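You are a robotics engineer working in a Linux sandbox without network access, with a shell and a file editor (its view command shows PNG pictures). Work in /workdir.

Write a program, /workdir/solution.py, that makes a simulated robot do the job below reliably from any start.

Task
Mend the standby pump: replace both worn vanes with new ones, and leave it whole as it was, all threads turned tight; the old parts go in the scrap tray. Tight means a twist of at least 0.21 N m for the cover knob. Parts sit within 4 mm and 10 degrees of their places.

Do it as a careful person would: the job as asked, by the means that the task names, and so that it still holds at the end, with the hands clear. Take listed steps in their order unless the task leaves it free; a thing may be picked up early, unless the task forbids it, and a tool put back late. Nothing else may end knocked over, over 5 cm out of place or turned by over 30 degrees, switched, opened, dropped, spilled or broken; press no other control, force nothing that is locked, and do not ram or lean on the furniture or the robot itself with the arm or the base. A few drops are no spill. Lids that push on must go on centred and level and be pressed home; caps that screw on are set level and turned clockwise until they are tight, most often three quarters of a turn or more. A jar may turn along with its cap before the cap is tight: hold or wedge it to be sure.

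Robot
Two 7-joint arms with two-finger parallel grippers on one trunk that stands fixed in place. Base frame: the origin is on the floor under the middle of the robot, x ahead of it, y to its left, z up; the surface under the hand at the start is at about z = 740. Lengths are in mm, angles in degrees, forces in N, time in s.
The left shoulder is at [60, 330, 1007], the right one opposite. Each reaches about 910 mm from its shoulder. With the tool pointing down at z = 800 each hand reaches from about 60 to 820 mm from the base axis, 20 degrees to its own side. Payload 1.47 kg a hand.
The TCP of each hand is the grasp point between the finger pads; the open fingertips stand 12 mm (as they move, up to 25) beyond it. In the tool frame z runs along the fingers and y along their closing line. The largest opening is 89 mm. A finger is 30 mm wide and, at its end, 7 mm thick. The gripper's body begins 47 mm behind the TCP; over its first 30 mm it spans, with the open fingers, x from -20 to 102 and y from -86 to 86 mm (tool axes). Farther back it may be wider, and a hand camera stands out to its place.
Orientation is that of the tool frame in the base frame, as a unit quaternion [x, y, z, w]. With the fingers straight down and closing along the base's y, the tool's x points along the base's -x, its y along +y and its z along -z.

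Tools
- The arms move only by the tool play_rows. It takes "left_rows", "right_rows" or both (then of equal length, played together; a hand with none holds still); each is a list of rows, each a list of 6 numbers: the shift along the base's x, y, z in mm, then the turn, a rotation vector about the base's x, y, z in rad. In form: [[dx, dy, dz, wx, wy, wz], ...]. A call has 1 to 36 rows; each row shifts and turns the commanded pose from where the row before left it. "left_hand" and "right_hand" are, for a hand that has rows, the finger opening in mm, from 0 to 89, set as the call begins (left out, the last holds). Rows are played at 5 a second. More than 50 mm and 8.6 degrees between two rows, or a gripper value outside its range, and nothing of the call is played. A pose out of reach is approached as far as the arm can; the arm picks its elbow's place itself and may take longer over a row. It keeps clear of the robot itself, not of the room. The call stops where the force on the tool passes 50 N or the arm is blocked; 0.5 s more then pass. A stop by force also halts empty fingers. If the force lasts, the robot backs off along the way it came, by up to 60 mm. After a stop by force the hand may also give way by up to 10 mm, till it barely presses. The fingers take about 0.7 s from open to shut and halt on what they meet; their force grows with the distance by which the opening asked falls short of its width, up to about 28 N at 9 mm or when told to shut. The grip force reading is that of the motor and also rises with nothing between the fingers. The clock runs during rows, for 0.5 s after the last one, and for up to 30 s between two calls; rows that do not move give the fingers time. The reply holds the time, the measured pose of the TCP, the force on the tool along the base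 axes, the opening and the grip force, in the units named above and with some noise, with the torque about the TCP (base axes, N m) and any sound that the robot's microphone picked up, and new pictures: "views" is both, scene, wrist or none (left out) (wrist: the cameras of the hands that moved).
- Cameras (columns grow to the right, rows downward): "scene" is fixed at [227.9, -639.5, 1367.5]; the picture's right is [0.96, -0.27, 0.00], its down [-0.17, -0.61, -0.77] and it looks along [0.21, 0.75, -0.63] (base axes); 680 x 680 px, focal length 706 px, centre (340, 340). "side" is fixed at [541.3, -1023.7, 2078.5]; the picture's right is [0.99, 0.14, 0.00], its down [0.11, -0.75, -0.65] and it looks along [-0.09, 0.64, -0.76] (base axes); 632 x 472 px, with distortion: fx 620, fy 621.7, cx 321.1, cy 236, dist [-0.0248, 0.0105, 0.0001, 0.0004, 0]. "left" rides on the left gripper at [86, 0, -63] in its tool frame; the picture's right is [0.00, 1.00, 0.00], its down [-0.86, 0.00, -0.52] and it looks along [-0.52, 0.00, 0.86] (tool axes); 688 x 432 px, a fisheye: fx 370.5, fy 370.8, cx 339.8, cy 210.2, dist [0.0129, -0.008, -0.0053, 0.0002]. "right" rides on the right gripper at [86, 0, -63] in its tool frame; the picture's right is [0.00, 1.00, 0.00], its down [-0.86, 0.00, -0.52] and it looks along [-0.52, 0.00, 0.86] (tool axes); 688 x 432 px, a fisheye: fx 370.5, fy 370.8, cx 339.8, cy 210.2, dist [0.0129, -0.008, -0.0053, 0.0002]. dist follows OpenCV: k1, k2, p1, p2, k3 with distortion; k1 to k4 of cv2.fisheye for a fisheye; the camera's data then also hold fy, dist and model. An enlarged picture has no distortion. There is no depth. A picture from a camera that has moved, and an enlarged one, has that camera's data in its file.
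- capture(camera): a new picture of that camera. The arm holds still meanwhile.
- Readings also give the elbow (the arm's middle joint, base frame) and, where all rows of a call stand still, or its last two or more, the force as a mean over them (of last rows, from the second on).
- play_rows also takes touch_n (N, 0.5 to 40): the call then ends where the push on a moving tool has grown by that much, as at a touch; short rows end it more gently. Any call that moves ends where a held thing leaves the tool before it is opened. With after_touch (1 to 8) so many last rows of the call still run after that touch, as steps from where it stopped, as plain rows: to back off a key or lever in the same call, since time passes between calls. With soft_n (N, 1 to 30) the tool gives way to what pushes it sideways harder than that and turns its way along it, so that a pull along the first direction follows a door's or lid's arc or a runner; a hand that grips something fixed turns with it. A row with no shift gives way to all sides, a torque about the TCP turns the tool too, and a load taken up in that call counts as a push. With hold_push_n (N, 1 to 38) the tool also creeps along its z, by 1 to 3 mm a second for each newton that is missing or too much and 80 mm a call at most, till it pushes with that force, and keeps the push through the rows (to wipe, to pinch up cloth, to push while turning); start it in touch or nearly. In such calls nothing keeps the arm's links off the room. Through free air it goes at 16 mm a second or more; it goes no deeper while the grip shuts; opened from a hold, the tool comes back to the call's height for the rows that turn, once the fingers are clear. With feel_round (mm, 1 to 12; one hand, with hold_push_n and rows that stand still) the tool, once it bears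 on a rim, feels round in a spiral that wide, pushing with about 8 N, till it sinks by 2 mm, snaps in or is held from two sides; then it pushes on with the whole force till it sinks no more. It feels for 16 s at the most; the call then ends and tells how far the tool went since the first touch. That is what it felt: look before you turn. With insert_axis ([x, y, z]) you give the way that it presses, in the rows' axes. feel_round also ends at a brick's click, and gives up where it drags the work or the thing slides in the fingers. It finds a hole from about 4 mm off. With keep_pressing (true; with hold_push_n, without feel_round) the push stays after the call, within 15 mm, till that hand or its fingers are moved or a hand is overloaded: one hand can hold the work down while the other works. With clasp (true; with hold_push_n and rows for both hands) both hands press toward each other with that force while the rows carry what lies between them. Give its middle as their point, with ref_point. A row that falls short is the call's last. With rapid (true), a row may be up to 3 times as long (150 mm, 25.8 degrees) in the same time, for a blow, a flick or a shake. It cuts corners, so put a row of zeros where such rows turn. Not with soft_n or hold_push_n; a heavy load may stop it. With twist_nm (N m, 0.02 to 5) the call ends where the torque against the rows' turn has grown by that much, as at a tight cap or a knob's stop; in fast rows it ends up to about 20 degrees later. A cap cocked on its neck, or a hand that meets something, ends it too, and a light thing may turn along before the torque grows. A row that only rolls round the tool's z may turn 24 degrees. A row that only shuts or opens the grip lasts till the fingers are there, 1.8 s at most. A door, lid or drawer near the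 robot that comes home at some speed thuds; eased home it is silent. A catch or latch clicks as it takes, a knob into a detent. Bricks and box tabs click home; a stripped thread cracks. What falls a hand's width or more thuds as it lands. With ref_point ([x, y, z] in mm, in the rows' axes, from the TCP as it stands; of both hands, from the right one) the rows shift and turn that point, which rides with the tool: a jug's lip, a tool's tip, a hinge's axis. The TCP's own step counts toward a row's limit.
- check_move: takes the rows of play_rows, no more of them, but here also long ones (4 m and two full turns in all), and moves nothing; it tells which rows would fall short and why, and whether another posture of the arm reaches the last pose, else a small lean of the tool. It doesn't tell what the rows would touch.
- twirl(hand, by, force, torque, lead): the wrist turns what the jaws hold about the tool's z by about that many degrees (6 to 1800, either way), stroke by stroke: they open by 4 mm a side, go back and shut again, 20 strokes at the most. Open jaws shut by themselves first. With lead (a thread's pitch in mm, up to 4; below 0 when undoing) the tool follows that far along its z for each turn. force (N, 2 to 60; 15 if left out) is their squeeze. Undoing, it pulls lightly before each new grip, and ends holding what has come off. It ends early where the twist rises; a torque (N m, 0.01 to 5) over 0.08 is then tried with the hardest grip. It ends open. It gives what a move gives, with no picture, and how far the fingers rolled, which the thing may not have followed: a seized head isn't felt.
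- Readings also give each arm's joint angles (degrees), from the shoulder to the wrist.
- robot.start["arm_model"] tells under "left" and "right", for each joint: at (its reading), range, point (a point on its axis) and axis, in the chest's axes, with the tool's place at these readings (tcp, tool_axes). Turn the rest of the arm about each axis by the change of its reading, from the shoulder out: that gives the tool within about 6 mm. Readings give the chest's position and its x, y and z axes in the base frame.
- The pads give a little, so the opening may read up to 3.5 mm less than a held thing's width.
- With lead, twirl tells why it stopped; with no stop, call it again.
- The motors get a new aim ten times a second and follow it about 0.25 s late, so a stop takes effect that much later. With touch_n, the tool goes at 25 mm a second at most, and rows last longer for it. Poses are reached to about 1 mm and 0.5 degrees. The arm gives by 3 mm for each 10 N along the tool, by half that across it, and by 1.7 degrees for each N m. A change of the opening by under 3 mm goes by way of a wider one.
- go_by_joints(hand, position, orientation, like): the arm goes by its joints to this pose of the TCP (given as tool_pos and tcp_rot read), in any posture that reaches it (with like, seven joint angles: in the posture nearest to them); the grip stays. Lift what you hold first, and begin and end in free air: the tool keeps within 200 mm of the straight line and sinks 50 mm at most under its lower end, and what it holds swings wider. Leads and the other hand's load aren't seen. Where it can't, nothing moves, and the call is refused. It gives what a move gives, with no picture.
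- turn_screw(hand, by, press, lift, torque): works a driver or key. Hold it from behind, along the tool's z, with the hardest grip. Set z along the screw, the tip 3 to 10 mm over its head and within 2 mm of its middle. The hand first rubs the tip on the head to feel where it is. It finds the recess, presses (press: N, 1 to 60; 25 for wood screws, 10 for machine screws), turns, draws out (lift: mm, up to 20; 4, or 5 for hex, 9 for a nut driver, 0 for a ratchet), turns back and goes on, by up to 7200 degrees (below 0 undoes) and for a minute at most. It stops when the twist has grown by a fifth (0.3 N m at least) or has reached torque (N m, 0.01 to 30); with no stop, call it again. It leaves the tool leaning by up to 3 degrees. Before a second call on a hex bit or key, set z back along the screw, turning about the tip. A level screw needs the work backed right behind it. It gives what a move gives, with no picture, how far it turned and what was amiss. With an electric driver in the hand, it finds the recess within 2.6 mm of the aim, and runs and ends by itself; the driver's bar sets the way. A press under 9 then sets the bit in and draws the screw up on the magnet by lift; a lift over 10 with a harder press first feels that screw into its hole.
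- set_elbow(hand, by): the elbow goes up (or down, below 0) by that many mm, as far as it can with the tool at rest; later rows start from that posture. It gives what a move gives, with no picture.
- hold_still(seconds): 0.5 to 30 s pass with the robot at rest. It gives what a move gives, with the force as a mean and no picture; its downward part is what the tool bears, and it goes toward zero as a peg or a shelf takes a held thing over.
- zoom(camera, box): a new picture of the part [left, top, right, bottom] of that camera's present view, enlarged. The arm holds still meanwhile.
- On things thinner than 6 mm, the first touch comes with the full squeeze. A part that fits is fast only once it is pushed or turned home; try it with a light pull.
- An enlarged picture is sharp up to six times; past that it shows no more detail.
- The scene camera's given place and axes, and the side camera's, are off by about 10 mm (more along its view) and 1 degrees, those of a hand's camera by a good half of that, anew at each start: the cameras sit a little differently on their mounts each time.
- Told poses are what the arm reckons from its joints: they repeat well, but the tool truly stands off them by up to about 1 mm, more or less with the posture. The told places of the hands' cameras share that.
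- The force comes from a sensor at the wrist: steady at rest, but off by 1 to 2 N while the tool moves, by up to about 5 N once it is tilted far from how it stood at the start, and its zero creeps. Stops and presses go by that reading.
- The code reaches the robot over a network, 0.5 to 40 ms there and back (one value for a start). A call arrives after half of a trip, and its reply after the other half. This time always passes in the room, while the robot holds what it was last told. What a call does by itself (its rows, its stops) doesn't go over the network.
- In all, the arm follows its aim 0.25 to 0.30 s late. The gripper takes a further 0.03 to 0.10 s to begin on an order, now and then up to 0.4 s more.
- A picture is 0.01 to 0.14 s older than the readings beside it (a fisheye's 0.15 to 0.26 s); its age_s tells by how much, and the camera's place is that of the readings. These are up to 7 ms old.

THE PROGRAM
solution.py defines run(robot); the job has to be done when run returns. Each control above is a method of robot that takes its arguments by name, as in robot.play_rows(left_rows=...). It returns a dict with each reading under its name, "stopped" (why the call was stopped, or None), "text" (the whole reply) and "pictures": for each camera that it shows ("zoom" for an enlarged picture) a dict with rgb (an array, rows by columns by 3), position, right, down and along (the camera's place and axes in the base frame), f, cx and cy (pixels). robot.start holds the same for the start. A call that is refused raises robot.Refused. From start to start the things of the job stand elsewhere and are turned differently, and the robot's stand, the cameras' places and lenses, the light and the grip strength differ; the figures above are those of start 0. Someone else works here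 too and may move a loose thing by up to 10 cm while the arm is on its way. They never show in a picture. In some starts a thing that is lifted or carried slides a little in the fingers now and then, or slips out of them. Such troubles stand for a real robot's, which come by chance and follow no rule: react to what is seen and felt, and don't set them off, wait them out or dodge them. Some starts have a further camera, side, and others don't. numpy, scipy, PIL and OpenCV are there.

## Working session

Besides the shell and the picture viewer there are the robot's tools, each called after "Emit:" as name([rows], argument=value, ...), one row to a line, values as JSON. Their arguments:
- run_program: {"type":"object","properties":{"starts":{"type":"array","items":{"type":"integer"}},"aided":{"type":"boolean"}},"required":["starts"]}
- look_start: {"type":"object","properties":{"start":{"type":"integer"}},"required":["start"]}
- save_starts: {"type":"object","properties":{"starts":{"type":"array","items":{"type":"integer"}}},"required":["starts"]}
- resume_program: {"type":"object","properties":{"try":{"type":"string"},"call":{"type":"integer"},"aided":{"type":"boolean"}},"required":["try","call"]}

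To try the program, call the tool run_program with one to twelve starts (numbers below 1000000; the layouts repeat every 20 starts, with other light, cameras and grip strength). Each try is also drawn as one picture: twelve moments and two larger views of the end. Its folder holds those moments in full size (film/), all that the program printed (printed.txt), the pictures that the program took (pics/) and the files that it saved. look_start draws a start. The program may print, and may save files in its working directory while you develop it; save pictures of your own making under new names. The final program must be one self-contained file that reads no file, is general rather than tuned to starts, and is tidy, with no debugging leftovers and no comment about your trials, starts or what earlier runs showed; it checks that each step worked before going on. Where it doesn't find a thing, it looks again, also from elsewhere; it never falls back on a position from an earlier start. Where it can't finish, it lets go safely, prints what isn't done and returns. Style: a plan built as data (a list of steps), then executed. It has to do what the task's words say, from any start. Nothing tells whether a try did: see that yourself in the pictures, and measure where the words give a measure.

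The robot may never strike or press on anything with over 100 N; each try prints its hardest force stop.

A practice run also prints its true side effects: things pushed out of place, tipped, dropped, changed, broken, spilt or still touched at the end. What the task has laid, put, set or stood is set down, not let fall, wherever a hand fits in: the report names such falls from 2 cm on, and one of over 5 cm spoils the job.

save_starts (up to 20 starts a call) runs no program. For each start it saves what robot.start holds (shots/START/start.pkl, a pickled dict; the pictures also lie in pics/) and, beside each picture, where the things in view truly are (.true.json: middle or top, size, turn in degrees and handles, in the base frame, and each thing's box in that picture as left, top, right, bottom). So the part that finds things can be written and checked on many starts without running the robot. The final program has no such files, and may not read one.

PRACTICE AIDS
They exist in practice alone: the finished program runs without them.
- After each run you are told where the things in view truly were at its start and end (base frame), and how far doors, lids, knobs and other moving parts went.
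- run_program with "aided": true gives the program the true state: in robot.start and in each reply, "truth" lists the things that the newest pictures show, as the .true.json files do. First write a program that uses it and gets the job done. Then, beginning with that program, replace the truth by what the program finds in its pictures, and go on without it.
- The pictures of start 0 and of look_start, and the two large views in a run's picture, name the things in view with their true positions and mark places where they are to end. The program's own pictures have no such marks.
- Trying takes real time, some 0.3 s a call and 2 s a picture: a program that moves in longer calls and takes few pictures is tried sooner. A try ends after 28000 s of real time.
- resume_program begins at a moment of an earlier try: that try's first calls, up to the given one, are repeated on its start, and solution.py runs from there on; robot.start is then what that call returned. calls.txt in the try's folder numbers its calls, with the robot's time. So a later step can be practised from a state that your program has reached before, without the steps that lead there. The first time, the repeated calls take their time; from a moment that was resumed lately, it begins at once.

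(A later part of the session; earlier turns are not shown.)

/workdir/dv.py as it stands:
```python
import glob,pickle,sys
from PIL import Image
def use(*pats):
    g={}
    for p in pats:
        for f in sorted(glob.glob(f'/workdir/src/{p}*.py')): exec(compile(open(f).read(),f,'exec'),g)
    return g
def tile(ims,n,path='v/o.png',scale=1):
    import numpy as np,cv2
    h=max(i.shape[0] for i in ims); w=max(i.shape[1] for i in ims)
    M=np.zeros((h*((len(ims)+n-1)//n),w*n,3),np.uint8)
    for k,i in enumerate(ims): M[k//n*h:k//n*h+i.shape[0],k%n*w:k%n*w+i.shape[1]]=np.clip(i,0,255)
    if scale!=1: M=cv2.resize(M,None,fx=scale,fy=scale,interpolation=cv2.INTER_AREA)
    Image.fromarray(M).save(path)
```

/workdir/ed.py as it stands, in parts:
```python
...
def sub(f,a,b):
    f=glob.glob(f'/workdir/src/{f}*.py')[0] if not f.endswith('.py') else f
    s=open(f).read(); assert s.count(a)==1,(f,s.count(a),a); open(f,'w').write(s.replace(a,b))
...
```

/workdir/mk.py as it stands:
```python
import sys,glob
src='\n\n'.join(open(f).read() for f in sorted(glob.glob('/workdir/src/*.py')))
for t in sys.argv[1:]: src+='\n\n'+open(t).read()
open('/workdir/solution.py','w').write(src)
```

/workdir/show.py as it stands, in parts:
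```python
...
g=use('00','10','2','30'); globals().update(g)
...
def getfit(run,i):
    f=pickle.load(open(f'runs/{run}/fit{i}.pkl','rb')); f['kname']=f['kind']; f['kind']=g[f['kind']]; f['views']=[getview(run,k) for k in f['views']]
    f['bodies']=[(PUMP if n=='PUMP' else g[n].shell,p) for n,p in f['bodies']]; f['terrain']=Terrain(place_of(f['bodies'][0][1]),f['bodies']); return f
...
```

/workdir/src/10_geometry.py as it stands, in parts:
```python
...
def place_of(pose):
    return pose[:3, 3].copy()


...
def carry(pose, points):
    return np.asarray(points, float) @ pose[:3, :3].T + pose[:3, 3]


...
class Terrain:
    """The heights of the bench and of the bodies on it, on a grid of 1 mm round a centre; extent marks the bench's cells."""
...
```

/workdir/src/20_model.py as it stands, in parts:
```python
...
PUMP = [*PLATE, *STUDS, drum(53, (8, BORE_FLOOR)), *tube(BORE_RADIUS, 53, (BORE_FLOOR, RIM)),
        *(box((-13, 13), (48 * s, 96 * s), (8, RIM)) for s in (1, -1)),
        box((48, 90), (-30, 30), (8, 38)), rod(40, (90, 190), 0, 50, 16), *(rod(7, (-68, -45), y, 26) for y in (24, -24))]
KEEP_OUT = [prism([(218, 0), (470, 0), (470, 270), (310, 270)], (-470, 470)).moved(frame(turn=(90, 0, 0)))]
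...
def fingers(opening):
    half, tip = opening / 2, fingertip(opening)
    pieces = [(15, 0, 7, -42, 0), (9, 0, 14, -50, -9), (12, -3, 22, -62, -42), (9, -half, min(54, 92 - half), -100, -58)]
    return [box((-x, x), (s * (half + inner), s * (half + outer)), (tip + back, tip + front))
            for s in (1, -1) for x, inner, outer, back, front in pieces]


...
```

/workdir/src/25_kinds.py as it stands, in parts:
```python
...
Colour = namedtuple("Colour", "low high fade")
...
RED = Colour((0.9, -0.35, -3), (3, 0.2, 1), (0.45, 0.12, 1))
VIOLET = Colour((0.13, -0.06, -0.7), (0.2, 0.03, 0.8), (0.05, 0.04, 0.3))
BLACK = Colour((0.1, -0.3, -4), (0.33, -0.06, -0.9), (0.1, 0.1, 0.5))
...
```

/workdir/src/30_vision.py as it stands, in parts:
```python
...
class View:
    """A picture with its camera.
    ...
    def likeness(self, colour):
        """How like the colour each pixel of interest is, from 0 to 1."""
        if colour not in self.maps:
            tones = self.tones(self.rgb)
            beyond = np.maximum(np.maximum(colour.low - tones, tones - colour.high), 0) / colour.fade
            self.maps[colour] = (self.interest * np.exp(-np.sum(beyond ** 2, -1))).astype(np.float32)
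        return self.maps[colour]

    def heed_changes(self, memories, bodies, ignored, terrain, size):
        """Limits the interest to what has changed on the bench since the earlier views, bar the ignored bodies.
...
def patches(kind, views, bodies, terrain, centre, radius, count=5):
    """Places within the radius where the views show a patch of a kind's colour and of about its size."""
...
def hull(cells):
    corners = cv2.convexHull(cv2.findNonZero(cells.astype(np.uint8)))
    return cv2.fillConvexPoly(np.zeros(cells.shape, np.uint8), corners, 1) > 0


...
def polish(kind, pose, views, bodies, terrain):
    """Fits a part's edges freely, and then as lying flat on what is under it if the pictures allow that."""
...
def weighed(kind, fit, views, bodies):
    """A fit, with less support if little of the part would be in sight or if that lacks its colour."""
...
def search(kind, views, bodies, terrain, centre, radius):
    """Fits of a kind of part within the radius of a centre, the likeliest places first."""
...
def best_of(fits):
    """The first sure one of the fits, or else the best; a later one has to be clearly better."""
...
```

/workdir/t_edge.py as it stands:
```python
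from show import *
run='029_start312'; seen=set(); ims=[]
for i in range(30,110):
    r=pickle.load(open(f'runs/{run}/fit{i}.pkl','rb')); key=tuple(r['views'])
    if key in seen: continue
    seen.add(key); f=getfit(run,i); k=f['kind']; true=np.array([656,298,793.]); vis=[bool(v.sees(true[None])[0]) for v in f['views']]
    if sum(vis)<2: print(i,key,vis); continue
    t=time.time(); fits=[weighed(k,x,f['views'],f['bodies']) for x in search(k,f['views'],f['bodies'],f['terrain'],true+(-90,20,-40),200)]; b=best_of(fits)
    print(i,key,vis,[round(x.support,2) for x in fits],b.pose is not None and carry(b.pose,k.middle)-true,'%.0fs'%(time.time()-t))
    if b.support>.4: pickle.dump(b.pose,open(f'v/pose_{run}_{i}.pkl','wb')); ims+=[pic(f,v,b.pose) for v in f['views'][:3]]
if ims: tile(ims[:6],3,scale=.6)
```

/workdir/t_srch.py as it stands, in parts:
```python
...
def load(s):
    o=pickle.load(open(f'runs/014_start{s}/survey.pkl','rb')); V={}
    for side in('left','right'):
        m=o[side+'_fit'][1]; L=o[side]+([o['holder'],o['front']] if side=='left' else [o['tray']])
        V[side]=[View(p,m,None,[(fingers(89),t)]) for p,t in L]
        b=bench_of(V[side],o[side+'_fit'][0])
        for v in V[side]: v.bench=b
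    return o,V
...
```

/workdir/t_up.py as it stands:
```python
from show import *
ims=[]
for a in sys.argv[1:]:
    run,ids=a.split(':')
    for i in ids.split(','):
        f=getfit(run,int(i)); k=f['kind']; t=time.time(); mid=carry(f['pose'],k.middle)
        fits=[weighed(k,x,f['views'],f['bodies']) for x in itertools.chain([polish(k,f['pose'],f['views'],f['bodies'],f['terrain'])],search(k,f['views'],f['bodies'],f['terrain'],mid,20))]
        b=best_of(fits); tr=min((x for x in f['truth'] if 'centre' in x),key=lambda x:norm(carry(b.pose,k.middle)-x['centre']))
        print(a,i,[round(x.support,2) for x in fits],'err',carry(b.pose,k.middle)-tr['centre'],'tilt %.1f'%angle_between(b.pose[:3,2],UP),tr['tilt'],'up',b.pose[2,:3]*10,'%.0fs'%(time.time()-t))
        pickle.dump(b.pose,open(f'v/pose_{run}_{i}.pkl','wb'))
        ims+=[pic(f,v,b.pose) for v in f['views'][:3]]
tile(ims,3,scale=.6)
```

```bash
cd /workdir && cat show.py && cat t_tone2.py && cat ed.py && cat cfg.py && cat x/dev.py && nproc
```

```text
from dv import *
g=use('00','10','2','30'); globals().update(g)
import time
np.set_printoptions(precision=1,suppress=True,linewidth=200)
from t_srch import draw
def getview(run,i):
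    p,m,b,t,op,tr=pickle.load(open(f'runs/{run}/view{i}.pkl','rb')); v=View(p,m,b,[(fingers(op),t)]); v.truth=tr; v.tool=t; return v
def getfit(run,i):
    f=pickle.load(open(f'runs/{run}/fit{i}.pkl','rb')); f['kname']=f['kind']; f['kind']=g[f['kind']]; f['views']=[getview(run,k) for k in f['views']]
    f['bodies']=[(PUMP if n=='PUMP' else g[n].shell,p) for n,p in f['bodies']]; f['terrain']=Terrain(place_of(f['bodies'][0][1]),f['bodies']); return f
def pic(f,v,pose=None,half=230):
    pose=f['pose'] if pose is None else pose; k=f['kind']
    c=v.project(carry(pose,k.middle)); r=0.75*k.size*v.pixels_per_mm(carry(pose,k.middle)); z=half/r
    M=np.array([[z,0,half-z*c[0]],[0,z,half-z*c[1]]]); im=cv2.warpAffine((255*(v.picture['rgb']/255.)**.65).astype(np.uint8),M,(2*half,2*half),flags=cv2.INTER_CUBIC)
    _,px,_=outline(v,k.solids,pose,f['bodies'],False)
    for u in (px-c)*z+half: cv2.circle(im,(int(round(u[0]*16)),int(round(u[1]*16))),18,(0,255,0),-1,cv2.LINE_AA,4)
    return im
if __name__=='__main__':
    ims=[]
    for a in sys.argv[1:]:
        run,ids=a.split(':')
        for i in ids.split(','):
            f=getfit(run,int(i)); ims+=[pic(f,v) for v in f['views'][:3]]
    tile(ims,3 if len(ims)!=4 else 4,scale=1 if len(ims)<7 else .75)
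from show import *
import re
np.set_printoptions(precision=2,suppress=True,linewidth=200)
def tones(f,pose):
    out=[]
    for v in f['views']:
        px=np.stack(np.meshgrid(*[np.arange(0,n,4) for n in v.size]),-1).reshape(-1,2).astype(float); rays=v.rays(px)
        d=first_hit([(COVER,pose)],v.eye,rays); o=first_hit([*f['bodies'],*v.own],v.eye,rays); m=(d<o).reshape(-1,len(range(0,v.size[0],4)))
        m=ndimage.binary_erosion(m,iterations=3).ravel(); out.append(v.tones(sample(v.rgb,px[m])))
    return np.vstack(out)
def rep(name,T):
    lk=lambda c:np.exp(-np.sum((np.maximum(np.maximum(c.low-T,T-c.high),0)/c.fade)**2,-1)).mean()
    print(name,len(T),*[np.percentile(T[:,k],[5,50,95]) for k in range(3)],'like %.2f'%lk(VIOLET),'| dark',np.median(T[T[:,2]<np.percentile(T[:,2],20)],0),'light',np.median(T[T[:,2]>np.percentile(T[:,2],80)],0))
f=getfit('029_start312',46); best=None
for yaw in (-11,169):
  for a in (-24,24):
    for s in (0,):
        p=COVER_KIND.resting(slanted(90,a),np.array([656,298,740.]),0); ear=p[:3,1]; p=COVER_KIND.resting(slanted(90,a),np.array([656,298,740.]),yaw-bearing(ear)); r=refit(COVER_KIND,p,f['views'],f['bodies'],(6,6,5,10,10,10),(13,4,2.5,1.5,1))
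        print(yaw,a,r.support); best=r if best is None or r.support>best.support else best
pickle.dump(best.pose,open('v/pose_029_start312_46.pkl','wb')); print(carry(best.pose,COVER_KIND.middle),best.pose[2,:3]); rep('312',tones(f,best.pose))
for L in sorted(glob.glob('runs/029*/log.txt')):
    run=L.split('/')[1]; ids=re.findall(r'polish \[(\d+)\] COVER_KIND sup 0.[67].*true tilt 1[345]',open(L).read())
    if ids: f=getfit(run,int(ids[0])); rep(run[-3:]+':'+ids[0],tones(f,f['pose']))
import glob
def sub(f,a,b):
    f=glob.glob(f'/workdir/src/{f}*.py')[0] if not f.endswith('.py') else f
    s=open(f).read(); assert s.count(a)==1,(f,s.count(a),a); open(f,'w').write(s.replace(a,b))
def cut(f,a,b,new=''):
    """replace from the start of a up to (not including) b"""
    f=glob.glob(f'/workdir/src/{f}*.py')[0] if not f.endswith('.py') else f
    s=open(f).read(); assert s.count(a)==1,(f,s.count(a),a); i=s.index(a); j=s.index(b,i+1) if b else len(s); open(f,'w').write(s[:i]+new+s[j:])
import sys,json,subprocess
cfg=eval('dict('+(sys.argv[1] if len(sys.argv)>1 else '')+')')
if cfg.get('resume'):
    import pickle,re
    out=[]
    for a in cfg['resume'].split():
        run,k=a.split(':'); p=f'/workdir/runs/{run}/state{k}.pkl'; n=pickle.load(open(p,'rb'))['n']
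        line=next(l for l in open(f'/workdir/runs/{run}/calls.txt') if re.match(rf'\s*{n}\b',l))
        print(run,'call',n,'|',line[:90].strip()); out.append((p,float(re.search(r'(\d+\.\d+)',line).group(1))))
    cfg['resume']=out
subprocess.run(['python3','/workdir/mk.py','/workdir/x/dev.py'])
s=open('/workdir/solution.py').read()
import re
s=re.sub(r"CFG = json.load.*",lambda m:'CFG = '+repr(cfg),s); open('/workdir/solution.py','w').write(s)
compile(s,'s','exec')
# dev harness (never part of the final program)
import pickle, time, os, traceback, json
np.set_printoptions(precision=1, suppress=True, linewidth=220)
CFG = json.load(open('/workdir/x/cfg.json')) if os.path.exists('/workdir/x/cfg.json') else {}
_log = open('log.txt', 'w'); D = dict(n=0, truth=[], pic=0, views=[])
def log(*a): print(*a, file=_log, flush=True)
KINDS = dict(KNOB_KIND=KNOB_KIND, COVER_KIND=COVER_KIND, NEW_VANE=NEW_VANE, WORN_VANE=WORN_VANE, HOLDER_KIND=HOLDER_KIND, TRAY_KIND=TRAY_KIND, ROTOR_KIND=ROTOR_KIND, FULL_ROTOR=FULL_ROTOR, SLOT_END_KIND=SLOT_END_KIND)
TN = dict(KNOB_KIND='cover knob', COVER_KIND='pump cover', NEW_VANE='carbon vane', WORN_VANE='worn vane', TRAY_KIND='scrap tray')
def kname(k): return next(n for n, v in KINDS.items() if v is k)
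def versus(kind, pose):
    if pose is None: return 'none'
    c = carry(pose, kind.middle); s = f'at {c} tilt {angle_between(pose[:3,2],UP):.1f} yaw {bearing(pose[:,0]):.1f}'
    ts = [t for t in D['truth'] if t['name'] == TN.get(kname(kind)) and 'centre' in t]
    if ts:
        t = min(ts, key=lambda t: norm(c - t['centre'])); s += f" | err {c - t['centre']} true tilt {t['tilt']} yaw {t['yaw']}"
    return s
class Proxy:
    def __init__(s, robot): s._r = robot; s.start = robot.start; s.Refused = robot.Refused; D['truth'] = robot.start.get('truth', [])
    def __getattr__(s, name):
        def f(**kw):
            try: r = getattr(s._r, name)(**kw)
            except s._r.Refused as e: log('   REFUSED', name, e); raise
            D['n'] += 1
            if r.get('truth'): D['truth'] = r['truth']
            if name in ('check_move',):
                if 'short' in r['text']: log('   check_move:', r['text'][:150].replace('\n', ' '))
                return r
            if name in ('capture', 'zoom'): return r
            side = kw.get('hand') or ('left' if 'left_rows' in kw else 'right')
            if side + '_tool_pos' not in r: return r
            P = frame(r[side + '_tool_pos'], Rotation.from_quat(r[side + '_tcp_rot']).as_rotvec(degrees=True))
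            o = {k: v for k, v in kw.items() if not k.endswith('rows') and k != 'hand'}
            extra = [l for l in r['text'].split('\n') if not l.startswith(('time', 'left', 'right', 'chest', 'stopped', 'strokes'))]
            log(f"  #{D['n']} t{r['time']} {name if name!='play_rows' else len(kw[side+'_rows'])} {side[0]} {coordinates(P, 150 if side=='left' else -150)} F{np.array(r[side+'_ft_force'])} op{r[side+'_opening']}" + (f" J{np.round(r[side+'_joint angles']).astype(int)}" if len(kw.get(side+'_rows','x'*9))>8 else ''), o or '', r['stopped'] or '', *extra)
            return r
        return f
def _wrap(name, show):
    f = globals()[name]
    def g(*a, **k):
        t = time.time(); D['depth'] = D.get('depth', 0) + 1
        try: r = f(*a, **k)
        finally: D['depth'] -= 1
        if D['depth'] == 0: log(f'   {name}', show(r, *a, **k), f'({time.time()-t:.1f}s)')
        return r
    globals()[name] = g
def _fit(r, kind, *a, **k):
    if CFG.get('keep', True):
        vs = next(x for x in a if isinstance(x, list) and x and isinstance(x[0], View)); bodies = next((x for x in a if isinstance(x, list) and x and isinstance(x[0], tuple)), [])
        ids = []
        for v in vs:
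            if not hasattr(v, 'id'):
                v.id = D['pic'] = D['pic'] + 1
                pickle.dump((v.picture, v.mount, v.bench, v.own[0][1], v.opening, D['truth']), open(f'view{v.id}.pkl', 'wb'))
            ids.append(v.id)
        D['fit'] = D.get('fit', 0) + 1
        names = {id(PUMP): 'PUMP', **{id(k_.shell): n for n, k_ in KINDS.items()}}
        pickle.dump(dict(kind=kname(kind), pose=r.pose, views=ids, first=a[0] if isinstance(a[0], np.ndarray) else None, bodies=[(names[id(s)], p) for s, p in bodies], truth=D['truth'], support=r.support), open(f"fit{D['fit']}.pkl", 'wb'))
    return f"[{D.get('fit')}] {kname(kind)} sup {r.support:.2f} " + versus(kind, r.pose)
for n in ('refit', 'polish'): _wrap(n, _fit)
_wrap('fit_edges', lambda r, views, pieces, pose, *a, **k: f'sup {r.support:.2f} at {place_of(r.pose)} yaw {bearing(r.pose[:,0]):.2f} moved {place_of(r.pose)-place_of(pose)} mount {place_of(views[0].mount)}')
_wrap('plan_move', lambda r, bench, part, grips, goals, arms: f'{part.name} {len(grips)}x{len(goals)} -> ' + ('NONE' if r is None else f'{r.arm.side} w{r.grip.width:.0f} o{r.opening} c{r.grip.cost:.0f} pick {r.arm.aim(part.pose@r.grip.pose)} place {r.arm.aim(r.goal@r.grip.pose)}'))
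_drag = drag
def drag(bench, part):
    t = time.time(); log('   DRAG', part.name, versus(part.kind, part.pose)); r = _drag(bench, part); log('   DRAG ->', r, versus(part.kind, part.pose), f'({time.time()-t:.1f}s)'); return r
_look = Arm.look
def look(s, points=None):
    v = _look(s, points); v.opening = s.opening; return v
Arm.look = look
_lift = lift
def lift(bench, arm):
    """deliberate drops: cfg drop_p = chances for the successive picks of one step"""
    ps = D.get('chances') or [0]; p = ps.pop(0) * CFG.get('drop_w', {}).get(arm.load.name.split()[-1], 1); D['drop_at'] = None
    if D['rnd'].random() < p:
        D['drop_at'] = D['rnd'].uniform(40, 130) if D['rnd'].random() < CFG.get('natural', .7) else D['rnd'].uniform(10, 300)
    if D.get('forced'): D['drop_at'] = D['rnd'].uniform(*D.pop('forced'))
    return _lift(bench, arm)
_play = Arm.play
def play(s, states, opening=None, **o):
    if s.load and D.get('drop_at') is not None and opening is None:
        st = list(states); way = np.r_[0, np.cumsum(norm(np.diff(np.array(st)[:, :3], axis=0), axis=1))]
        if way[-1] > D['drop_at']:
            k = int(np.searchsorted(way, D['drop_at'])) - 1; D['drop_at'] = None
            stopped = k > 0 and _play(s, st[:k + 1], **o)
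            if stopped: return stopped
            log('   DELIBERATE DROP', s.load.name, versus(s.load.kind, s.load.pose))
            rest = st[max(k, 0) + 3:]; st = st[max(k, 0):max(k, 0) + 3]; _play(s, st + st[-1:] * 2, round(s.width + 12)); _play(s, [s.aimed] * 5, 0); _play(s, [s.aimed] * 5, 0)
            return _play(s, [s.aimed, *rest], **o) if rest else ''
        D['drop_at'] -= way[-1]
    return _play(s, states, opening, **o)
Arm.play = play
def measure(bench):
    for side in ('left', 'right'):
        knob, arm = bench.parts[f'{side} knob'], getattr(bench, side)
        grip = KNOB_KIND.grips[0]._replace(pose=frame(KNOB_GRIP * UP, (arm.mid_yaw - bearing(knob.pose[:, 0])) * UP) @ DOWN)
        reach_for(bench, knob, arm, grip, 48); z0 = arm.read('torque')[2]; arm.set_opening(0); arm.set_opening(0); out = []
        for k in range(12):
            arm.play([arm.aimed, *[arm.aimed + (0, 0, 0, -1.5, 0, 0)] * 3])
            t = [t for t in D['truth'] if t['name'] == 'cover knob']; t = min(t, key=lambda t: norm(knob.middle - t['centre']))['yaw'] if t else None
            out.append(f"{arm.state[3]:.1f}:{arm.read('torque')[2] - z0:.2f}:{t}")
            if abs(arm.read('torque')[2] - z0) > .42: break
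        log('MEASURE', side, *out); arm.set_opening(48); back_out(arm)
    bench.park(*bench.arms)
SHELLS = {'PUMP': PUMP, **{n: k_.shell for n, k_ in KINDS.items()}}
def save(bench, i):
    names = {id(v): n for n, v in SHELLS.items()}
    for k, v in enumerate(bench.memories):
        if not hasattr(v, 'file'):
            v.file = os.path.abspath(f'mem{k}.pkl')
            pickle.dump((v.picture, v.mount, v.bench, v.own[0][1], v.opening, [(names[id(s)], p) for s, p in v.own[1:]]), open(v.file, 'wb'))
    pickle.dump(dict(n=D['n'], step=i, pump=bench.pump, bare=bench.bare, memories=[os.path.basename(v.file) for v in bench.memories], mem_from=CFG.get('mem_from'), parts=[(p.name, kname(p.kind), p.seats, p.pose, p.known, p.fallen, p.misses) for p in bench.parts.values()],
        arms=[dict(mount=a.mount, bench=a.bench, load=a.load and a.load.name, hold=a.hold, width=a.width, home=a.home, first_pose=a.first_pose, pic=a.first_view.picture) for a in bench.arms]), open(f'state{i}.pkl', 'wb'))
def run(robot):
    robot = Proxy(robot); first = 0
    D['rnd'] = np.random.default_rng(CFG.get('seed', 0) + (int(np.sum(robot.start['pictures']['left']['rgb'], dtype=np.int64)) if robot.start.get('pictures', {}).get('left') else 0))
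    if CFG.get('resume'):
        path = min(CFG['resume'], key=lambda c: abs(c[1] - robot.start['time']))[0]; S = pickle.load(open(path, 'rb')); first = S['step']; D['n'] = S['n']
        robot.start = dict(robot._r.hold_still(seconds=0.5)); D['n'] += 1; robot.start['pictures'] = {s: a['pic'] for s, a in zip(('left', 'right'), S['arms'])}
    bench = Bench(robot)
    if CFG.get('resume'):
        bench.pump, bench.bare = S['pump'], S['bare']
        bench.extent = hull(bench.bare)
        for name in S['memories']:
            pic, mount, bc, hand, op, own = pickle.load(open(os.path.dirname(path) + '/' + name, 'rb'))
            v = View(pic, mount, bc, [(fingers(op), hand), *((SHELLS[n], p) for n, p in own)]); v.opening = op; bench.memories.append(v)
        for n, k, seats, pose, known, fallen, misses in S['parts']:
            p = bench.add(n, KINDS[k], seats); p.pose, p.known, p.fallen, p.misses = pose, known, fallen, misses
        for a, d in zip(bench.arms, S['arms']):
            a.mount, a.bench, a.hold, a.width, a.home, a.first_pose = (d[k] for k in ('mount', 'bench', 'hold', 'width', 'home', 'first_pose')); a.load = d['load'] and bench.parts[d['load']]
    t0 = time.time()
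    for i, step in enumerate(PLAN):
        if i < first or i in CFG.get('skip', []): continue
        save(bench, i); log(f"STEP {i} {step.text}  call {D['n']} real {time.time()-t0:.0f}s")
        if i >= CFG.get('until', 99): break
        k = 0; D['chances'] = list(CFG.get('drop_p', [])); D['forced'] = CFG.get('drop_at', {}).get(i)
        while k < CFG.get('tries', TRIES) and time.time() - t0 < CFG.get('cap', 4200):
            try: step.action(bench, *step.arguments); break
            except (Trouble, robot.Refused) as e: log('TROUBLE', e, f'(real {time.time()-t0:.0f}s)'); k += getattr(e, 'tries', 1)
            except Exception: log(traceback.format_exc()); print(traceback.format_exc()); save(bench, 100 + i); return
        else:
            save(bench, 100 + i); log('FAILED', step.text, 'call', D['n']); print('FAILED', step.text); return
    log('DONE', time.time() - t0); print('done')
    if CFG.get('measure'): measure(bench)
2
```

```bash
cd /workdir && python3 - <<'E'
from ed import *
sub('25','VIOLET = Colour((0.13, -0.06, -0.7), (0.2, 0.03, 0.8), (0.05, 0.04, 0.3))','VIOLET = Colour((0.11, -0.06, -1.3), (0.2, 0.09, 0.8), (0.05, 0.04, 0.3))')
E
timeout 550 python3 t_edge.py
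```

```text
30 (26, 27, 28) [False, True, False]
34 (26, 28) [False, False]
38 (29, 30, 31) [False, True, False]
42 (29, 31) [False, False]
46 (32, 33, 34) [True, True, True] [0.15, 0.61, 0.62, 0.06, 0.12] [ 1.1   1.75 -0.25] 7s
49 (32, 33) [True, True] [0.67, 0.05, 0.08, 0.11] [ 1.04  1.68 -0.33] 3s
53 (35, 36, 37) [True, False, True] [0.14, np.float64(0.14), np.float64(0.12), 0.11, 0.13] [53.22 -2.75 -3.5 ] 6s
57 (35, 37) [True, True] [0.14, 0.14, 0.16, 0.11, 0.12, 0.01, np.float64(0.06)] [53.22 -2.75 -3.5 ] 5s
59 (38, 39, 40) [True, False, True] [0.07, 0.19, 0.19, 0.13, np.float64(0.03), 0.04, 0.06, 0.09] [-264.79  245.32   27.4 ] 7s
61 (38, 40) [True, True] [0.06, 0.24, np.float64(0.05), np.float64(0.04), np.float64(0.05)] [-266.3   248.13   34.61] 5s
63 (38, 39) [True, False]
67 (41, 42, 43) [False, False, False]
71 (42, 43) [False, False]
73 (44, 45) [False, False]
75 (46,) [False]
79 (47, 48) [False, False]
81 (49, 47) [False, False]
83 (49, 47, 48) [False, False, False]
85 (50, 51, 52) [True, True, True] [0.03, 0.05, 0.07, 0.08, 0.1] [ -1.56 -12.81  38.78] 6s
89 (50,) [True]
91 (53, 54, 55) [True, True, False] [0.12, 0.11, 0.04, 0.3, 0.04, 0.3, 0.06, 0.12, np.float64(0.08), np.float64(0.09)] [-223.66   57.36   33.97] 6s
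97 (53,) [True]
101 (56, 57, 58) [True, True, True] [0.17, 0.12, 0.09, 0.09] [10.39 21.86 -2.3 ] 6s
104 (56, 58) [True, True] [0.06] [ -3.16 -86.34  10.01] 4s
106 (56, 57) [True, True] [np.float64(0.03), 0.07, 0.05, np.float64(0.07)] [-99.35 213.05  40.88] 4s
```

```bash
cd /workdir && cat > t_edge2.py <<'E'
from show import *
run='029_start312'; pose=pickle.load(open('v/pose_029_start312_49.pkl','rb')); ims=[]
for i in (46,53,85,101):
    f=getfit(run,i); k=f['kind']
    r=weighed(k,polish(k,pose,f['views'],f['bodies'],f['terrain']),f['views'],f['bodies']); print(i,r.support,carry(r.pose,k.middle))
    print('  patches',patches(k,f['views'],f['bodies'],f['terrain'],np.array([656,298,793.])+(-90,20,-40),200).round().tolist())
    for v in f['views'][:3]:
        im=(255*(v.picture['rgb']/255.)**.65).astype(np.uint8).copy(); im=cv2.resize(im,(688,432)) if im.shape[0]!=432 else im
        lk=v.likeness(k.colour); im[...,1]=(im[...,1]*(1-.5*cv2.resize(lk,(688,432)))).astype(np.uint8)
        ims.append(im)
tile(ims,3,scale=.7)
E
python3 t_edge2.py
```

```text
46 0.6140450204432628 [657.12 299.75 792.75]
  patches [[661.0, 313.0, 786.0], [411.0, 498.0, 765.0], [586.0, 183.0, 756.0], [431.0, 128.0, 864.0], [686.0, 478.0, 786.0]]
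53 0.48208173857325254 [656.62 301.33 794.54]
  patches [[671.0, 308.0, 786.0], [461.0, 183.0, 837.0], [366.0, 513.0, 765.0], [616.0, 118.0, 854.0], [536.0, 473.0, 786.0]]
85 0.44830135746216127 [655.96 297.91 794.69]
  patches [[431.0, 513.0, 786.0], [476.0, 363.0, 830.0], [761.0, 253.0, 765.0], [656.0, 153.0, 852.0], [476.0, 118.0, 823.0]]
101 0.6301180478606192 [657.31 299.86 793.  ]
  patches [[661.0, 313.0, 786.0], [411.0, 498.0, 765.0], [586.0, 183.0, 756.0], [431.0, 128.0, 864.0]]
```

View /workdir/v/o.png

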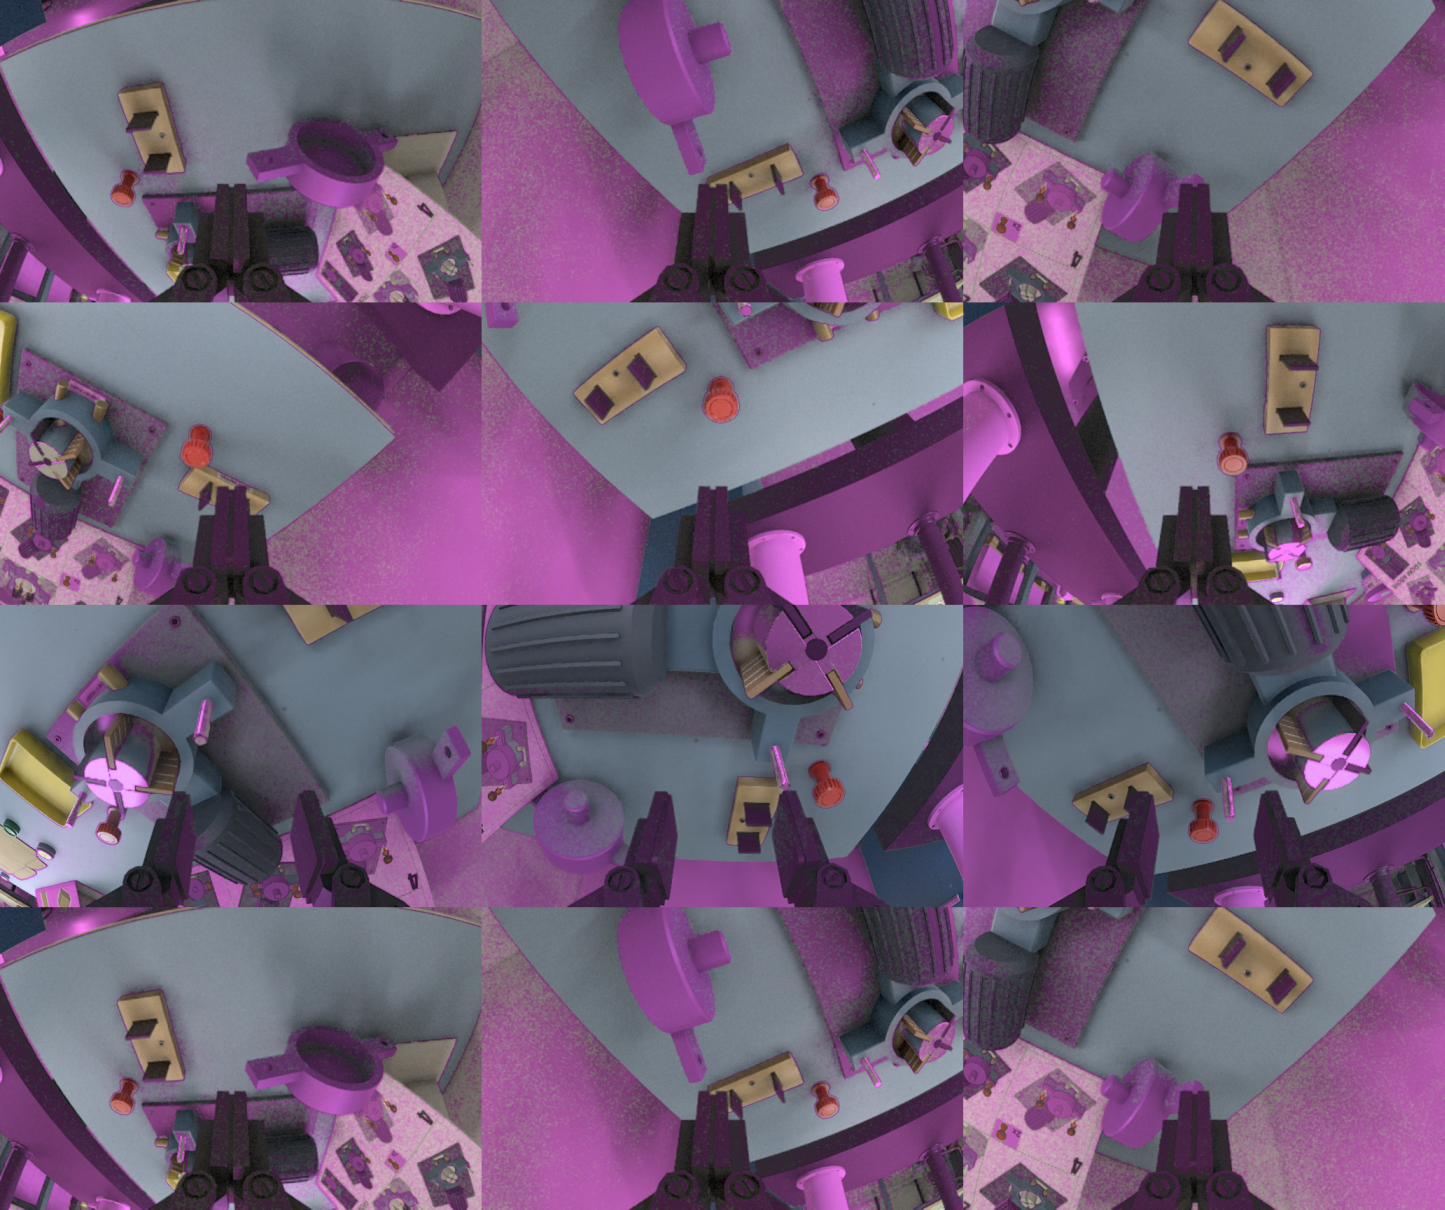

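```bash
cd /workdir && cat t_plan.py; cat > t_edge3.py <<'E'
from show import *
run='029_start312'; S=pickle.load(open(f'runs/{run}/state108.pkl','rb'))
SH={'PUMP':PUMP,**{n:v.shell for n,v in g.items() if isinstance(v,Kind)}}
mem=[]
for name in S['memories']:
    p,mount,bc,hand,op,own=pickle.load(open(f'runs/{run}/{name}','rb')); mem.append(View(p,mount,bc,[(fingers(op),hand),*((SH[n],q) for n,q in own)]))
true=np.array([656,298,793.])
for i in (46,53,59,85,91,101):
    f=getfit(run,i); k=f['kind']; T=Terrain(place_of(S['pump']),[(KEEP_OUT,S['pump']),*f['bodies']],hull(S['bare']))
    for v in f['views']: v.heed_changes(mem,f['bodies'],[],T,k.size)
    t=time.time(); c=true+(-90,20,-40)
    fits=[weighed(k,x,f['views'],f['bodies']) for x in search(k,f['views'],f['bodies'],T,c,200)]; b=best_of(fits)
    print(i,[round(float(x.support),2) for x in fits],b.pose is not None and carry(b.pose,k.middle)-true,patches(k,f['views'],f['bodies'],T,c,200).round().tolist(),'%.0fs'%(time.time()-t))
E
python3 t_edge3.py
```

```text
from t_drag import *
def fake(bench,part,grips,goals,arms,place):
    t=time.time(); m=plan_move(bench,part,grips,goals,arms)
    if m:
        a,b=part.pose@m.grip.pose,m.goal@m.grip.pose
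        print('   ',len(grips),'x',len(goals),m.arm.side,'w',round(m.grip.width),'c',round(m.grip.cost),'pick',m.arm.aim(a),'place',m.arm.aim(b),'tilt %.0f'%angle_between(m.goal[:3,2],UP),'%.1fs'%(time.time()-t))
        part.pose=m.goal
    else: print('    none',len(grips),'x',len(goals),'%.1fs'%(time.time()-t))
    return bool(m)
G['carry_over']=fake
def solve(b,part,arm,n=5):
    for k in range(n):
        if not regrasp(b,part,arm): print('  STUCK'); return -1
        if abs(part.pose[2,2])>.8 and (part.pose[2,2]>0 or part.kind.size<60 and part.kind is not KNOB_KIND): return k+1
    return -2
if __name__=='__main__':
  for a in sys.argv[1:]:
    run,i=a.split(':'); b,part=mkbench(run,int(i))
    if glob.glob(f'v/pose_{run}_{i}.pkl'): part.pose=pickle.load(open(f'v/pose_{run}_{i}.pkl','rb'))
    print(a,part.middle,'z axis',part.pose[:3,2]*10); print(solve(b,part,b.left))
46 [0.63, 0.38, 0.02, 0.02] [1.15 2.16 0.54] [[656.0, 318.0, 786.0], [501.0, 118.0, 842.0], [416.0, 478.0, 746.0]] 4s
53 [0.2, 0.12, 0.11, 0.12] [ 5.25 31.37  6.25] [[671.0, 313.0, 786.0], [701.0, 118.0, 827.0], [476.0, 193.0, 837.0], [471.0, 118.0, 823.0], [431.0, 323.0, 786.0]] 7s
59 [0.58] [2.57 3.09 0.63] [[661.0, 313.0, 786.0], [471.0, 153.0, 779.0], [496.0, 478.0, 746.0], [411.0, 478.0, 746.0]] 5s
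85 [0.13, 0.13, 0.06] [16.31 20.32 20.09] [[681.0, 313.0, 786.0], [471.0, 118.0, 823.0], [706.0, 143.0, 843.0], [371.0, 333.0, 765.0]] 5s
91 [0.09, 0.1, 0.13, 0.13, 0.01] [ -27.16 -122.15   80.25] [[686.0, 323.0, 792.0], [466.0, 118.0, 823.0], [706.0, 173.0, 844.0], [381.0, 263.0, 791.0]] 5s
101 [0.54, 0.05, 0.05, 0.01, 0.01] [1.36 1.83 0.01] [[656.0, 318.0, 786.0], [706.0, 118.0, 842.0], [501.0, 118.0, 842.0], [416.0, 478.0, 746.0]] 5s
```

```bash
cd /workdir; ls v/pose_* ; (timeout 250 python3 t_up.py 029_start313:23 029_start319:25 029_start306:29 | cut -c1-200) & (timeout 500 python3 t_plan.py 029_start312:46 2>&1| cut -c1-220); wait
```

```text
v/pose_028_start200_38.pkl
v/pose_028_start200_47.pkl
v/pose_028_start200_52.pkl
v/pose_028_start206_17.pkl
v/pose_028_start212_24.pkl
v/pose_028_start213_34.pkl
v/pose_028_start213_40.pkl
v/pose_028_start219_50.pkl
v/pose_028_start219_66.pkl
v/pose_028_start219_72.pkl
v/pose_029_start312_46.pkl
v/pose_029_start312_49.pkl
029_start313:23 23 [0.64, 0.64, 0.64] err [ 0.85 -1.51  0.29] tilt 145.1 145 up [ 4.91 -2.93 -8.2 ] 3s
029_start319:25 25 [0.73, 0.73, 0.73] err [0.77 0.08 0.64] tilt 145.6 145 up [ 5.6  -0.82 -8.25] 5s
029_start306:29 29 [0.6, 0.6, 0.6] err [-0.15  0.2   0.76] tilt 132.8 133 up [ 5.7  -4.61 -6.8 ] 4s
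029_start312:46 [657.1 299.7 792.7] z axis [-1.9 -9.8 -0. ]
    522 x 1692 left w 28 c 176 pick [650.  263.8 793.6 262.4  42.  -15. ] place [610.5 326.1 807.6  60.8  40.3 -22.5] tilt 0 1.5s
1
```

```bash
cd /workdir && timeout 560 python3 t_plan.py 029_start313:23 029_start319:25 029_start306:29 028_start213:34 028_start212:24 2>&1| cut -c1-200; cat t_cal.py | head -30
```

```text
029_start313:23 [573.9 167.5 772.3] z axis [-2.7 -5.  -8.2]
    none 1032 x 960 1.6s
    1032 x 510 left w 11 c 345 pick [538.4 184.1 819.1  88.9 -15.6  16.7] place [474.3 214.9 814.7  90.4 -18.8   9.1] tilt 145 1.5s
    1144 x 960 left w 35 c 300 pick [507.3 160.  817.2 166.2  53.6 -12.5] place [501.8 260.3 822.2 194.7 -58.  -15.2] tilt 30 3.0s
2
029_start319:25 [550.8  50.1 772.6] z axis [-2.2 -5.2 -8.2]
    none 1091 x 1248 2.1s
    1091 x 594 left w 11 c 345 pick [512.6  68.9 816.4  86.6 -16.5  13.3] place [492.8 137.9 810.9  75.5 -17.9   9.5] tilt 145 2.1s
    1141 x 1248 left w 35 c 300 pick [525.   71.3 816.8 162.3  54.1 -11.7] place [223.6 -14.2 821.2 263.8   2.4 -61.1] tilt 30 2.7s
2
029_start306:29 [619.9 212.2 780.8] z axis [-2.4 -6.9 -6.8]
    none 772 x 1296 1.4s
    772 x 636 left w 11 c 390 pick [580.8 241.6 816.3  75.4 -15.3   8.6] place [533.9 330.2 808.9  77.5  -4.8   1.6] tilt 145 1.3s
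    1148 x 1296 left w 35 c 300 pick [570.  270.9 817.2 167.2  53.8 -11.5] place [562.9 363.  822.2 195.7 -57.8 -16.2] tilt 30 2.9s
2
028_start213:34 [ 440.8 -186.   754.7] z axis [9.6 2.5 1.2]
    315 x 72 left w 32 c 149 pick [ 463.7 -180.1  768.9  194.5   -5.5   21.3] place [ 429.2 -188.6  787.2  209.8   30.3  -52.9] tilt 0 1.1s
1
028_start212:24 [ 649.6 -102.7  754.6] z axis [-4.4  8.9  1.2]
    183 x 72 left w 32 c 236 pick [637.4 -78.2 769.3 116.4 -29.6 -14.7] place [559.4 -72.7 791.   60.2  43.4 -24.9] tilt 0 0.6s
1
from dv import *
g=use('00','10','20','30'); globals().update(g)
np.set_printoptions(precision=2,suppress=True,linewidth=160)
def draw(v,pieces,pose,blockers=(),z=2,crop=None):
    im=cv2.resize(v.picture['rgb'],None,fx=z,fy=z,interpolation=cv2.INTER_CUBIC); allp=[]
    for p in pieces:
        _,px,_=outline(v,p.solids,pose@p.pose,[(q.solids,pose@q.pose) for q in pieces if q is not p]+list(blockers),True); allp.append(px)
        for u in (px+.5)*z-.5: cv2.circle(im,(int(round(u[0]*16)),int(round(u[1]*16))),10,(0,255,0),-1,cv2.LINE_AA,4)
    if crop:
        a=np.vstack(allp)*z; lo=np.maximum(a.min(0)-crop,0).astype(int); hi=(a.max(0)+crop).astype(int); im=im[lo[1]:hi[1],lo[0]:hi[0]]
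    return im
def calib(run,P):
    S=pickle.load(open(f'runs/{run}/shots.pkl','rb'))
    views=[View(s) for s in S[:7]]
    knobs=[Piece(KNOB,frame((0,y,62)),redness) for y in (82,-82)]
    cover=[Piece(COVER,frame((0,0,50)))]
    f=fit_edges(views,knobs,frame(P),[10,10,10,.01,.01,3],(25,16,10,6,4),mount_spreads=[6,6,6,1,1,1])
    for pcs in (knobs,knobs+cover):
        f=fit_edges(views,pcs,f.pose,[10,10,10,.01,.01,3],(4,3,2,2),mount_spreads=[6,6,6,1,1,1])
        print(run,f.pose[:3,3],turn_of(f.pose),f.mount[:3,3],turn_of(f.mount),f.support)
    return S,views,f,knobs+cover
if __name__=='__main__':
    calib('010_start6',(470,110,740))
    S,views,f,pcs=calib('010_start1',(420,10,740))
    tile([draw(views[3],pcs,f.pose,z=3,crop=20),draw(views[2],pcs,f.pose,z=3,crop=20)],2)
```

```bash
cd /workdir && rm -rf src_bak6 && cp -r src src_bak6 && python3 cfg.py "tries=14,drop_p=[.3,.1],drop_w={'cover':1,'knob':1,'vane':1},natural=.8,seed=3,measure=True,cap=3900"
```

```text
(no output)
```

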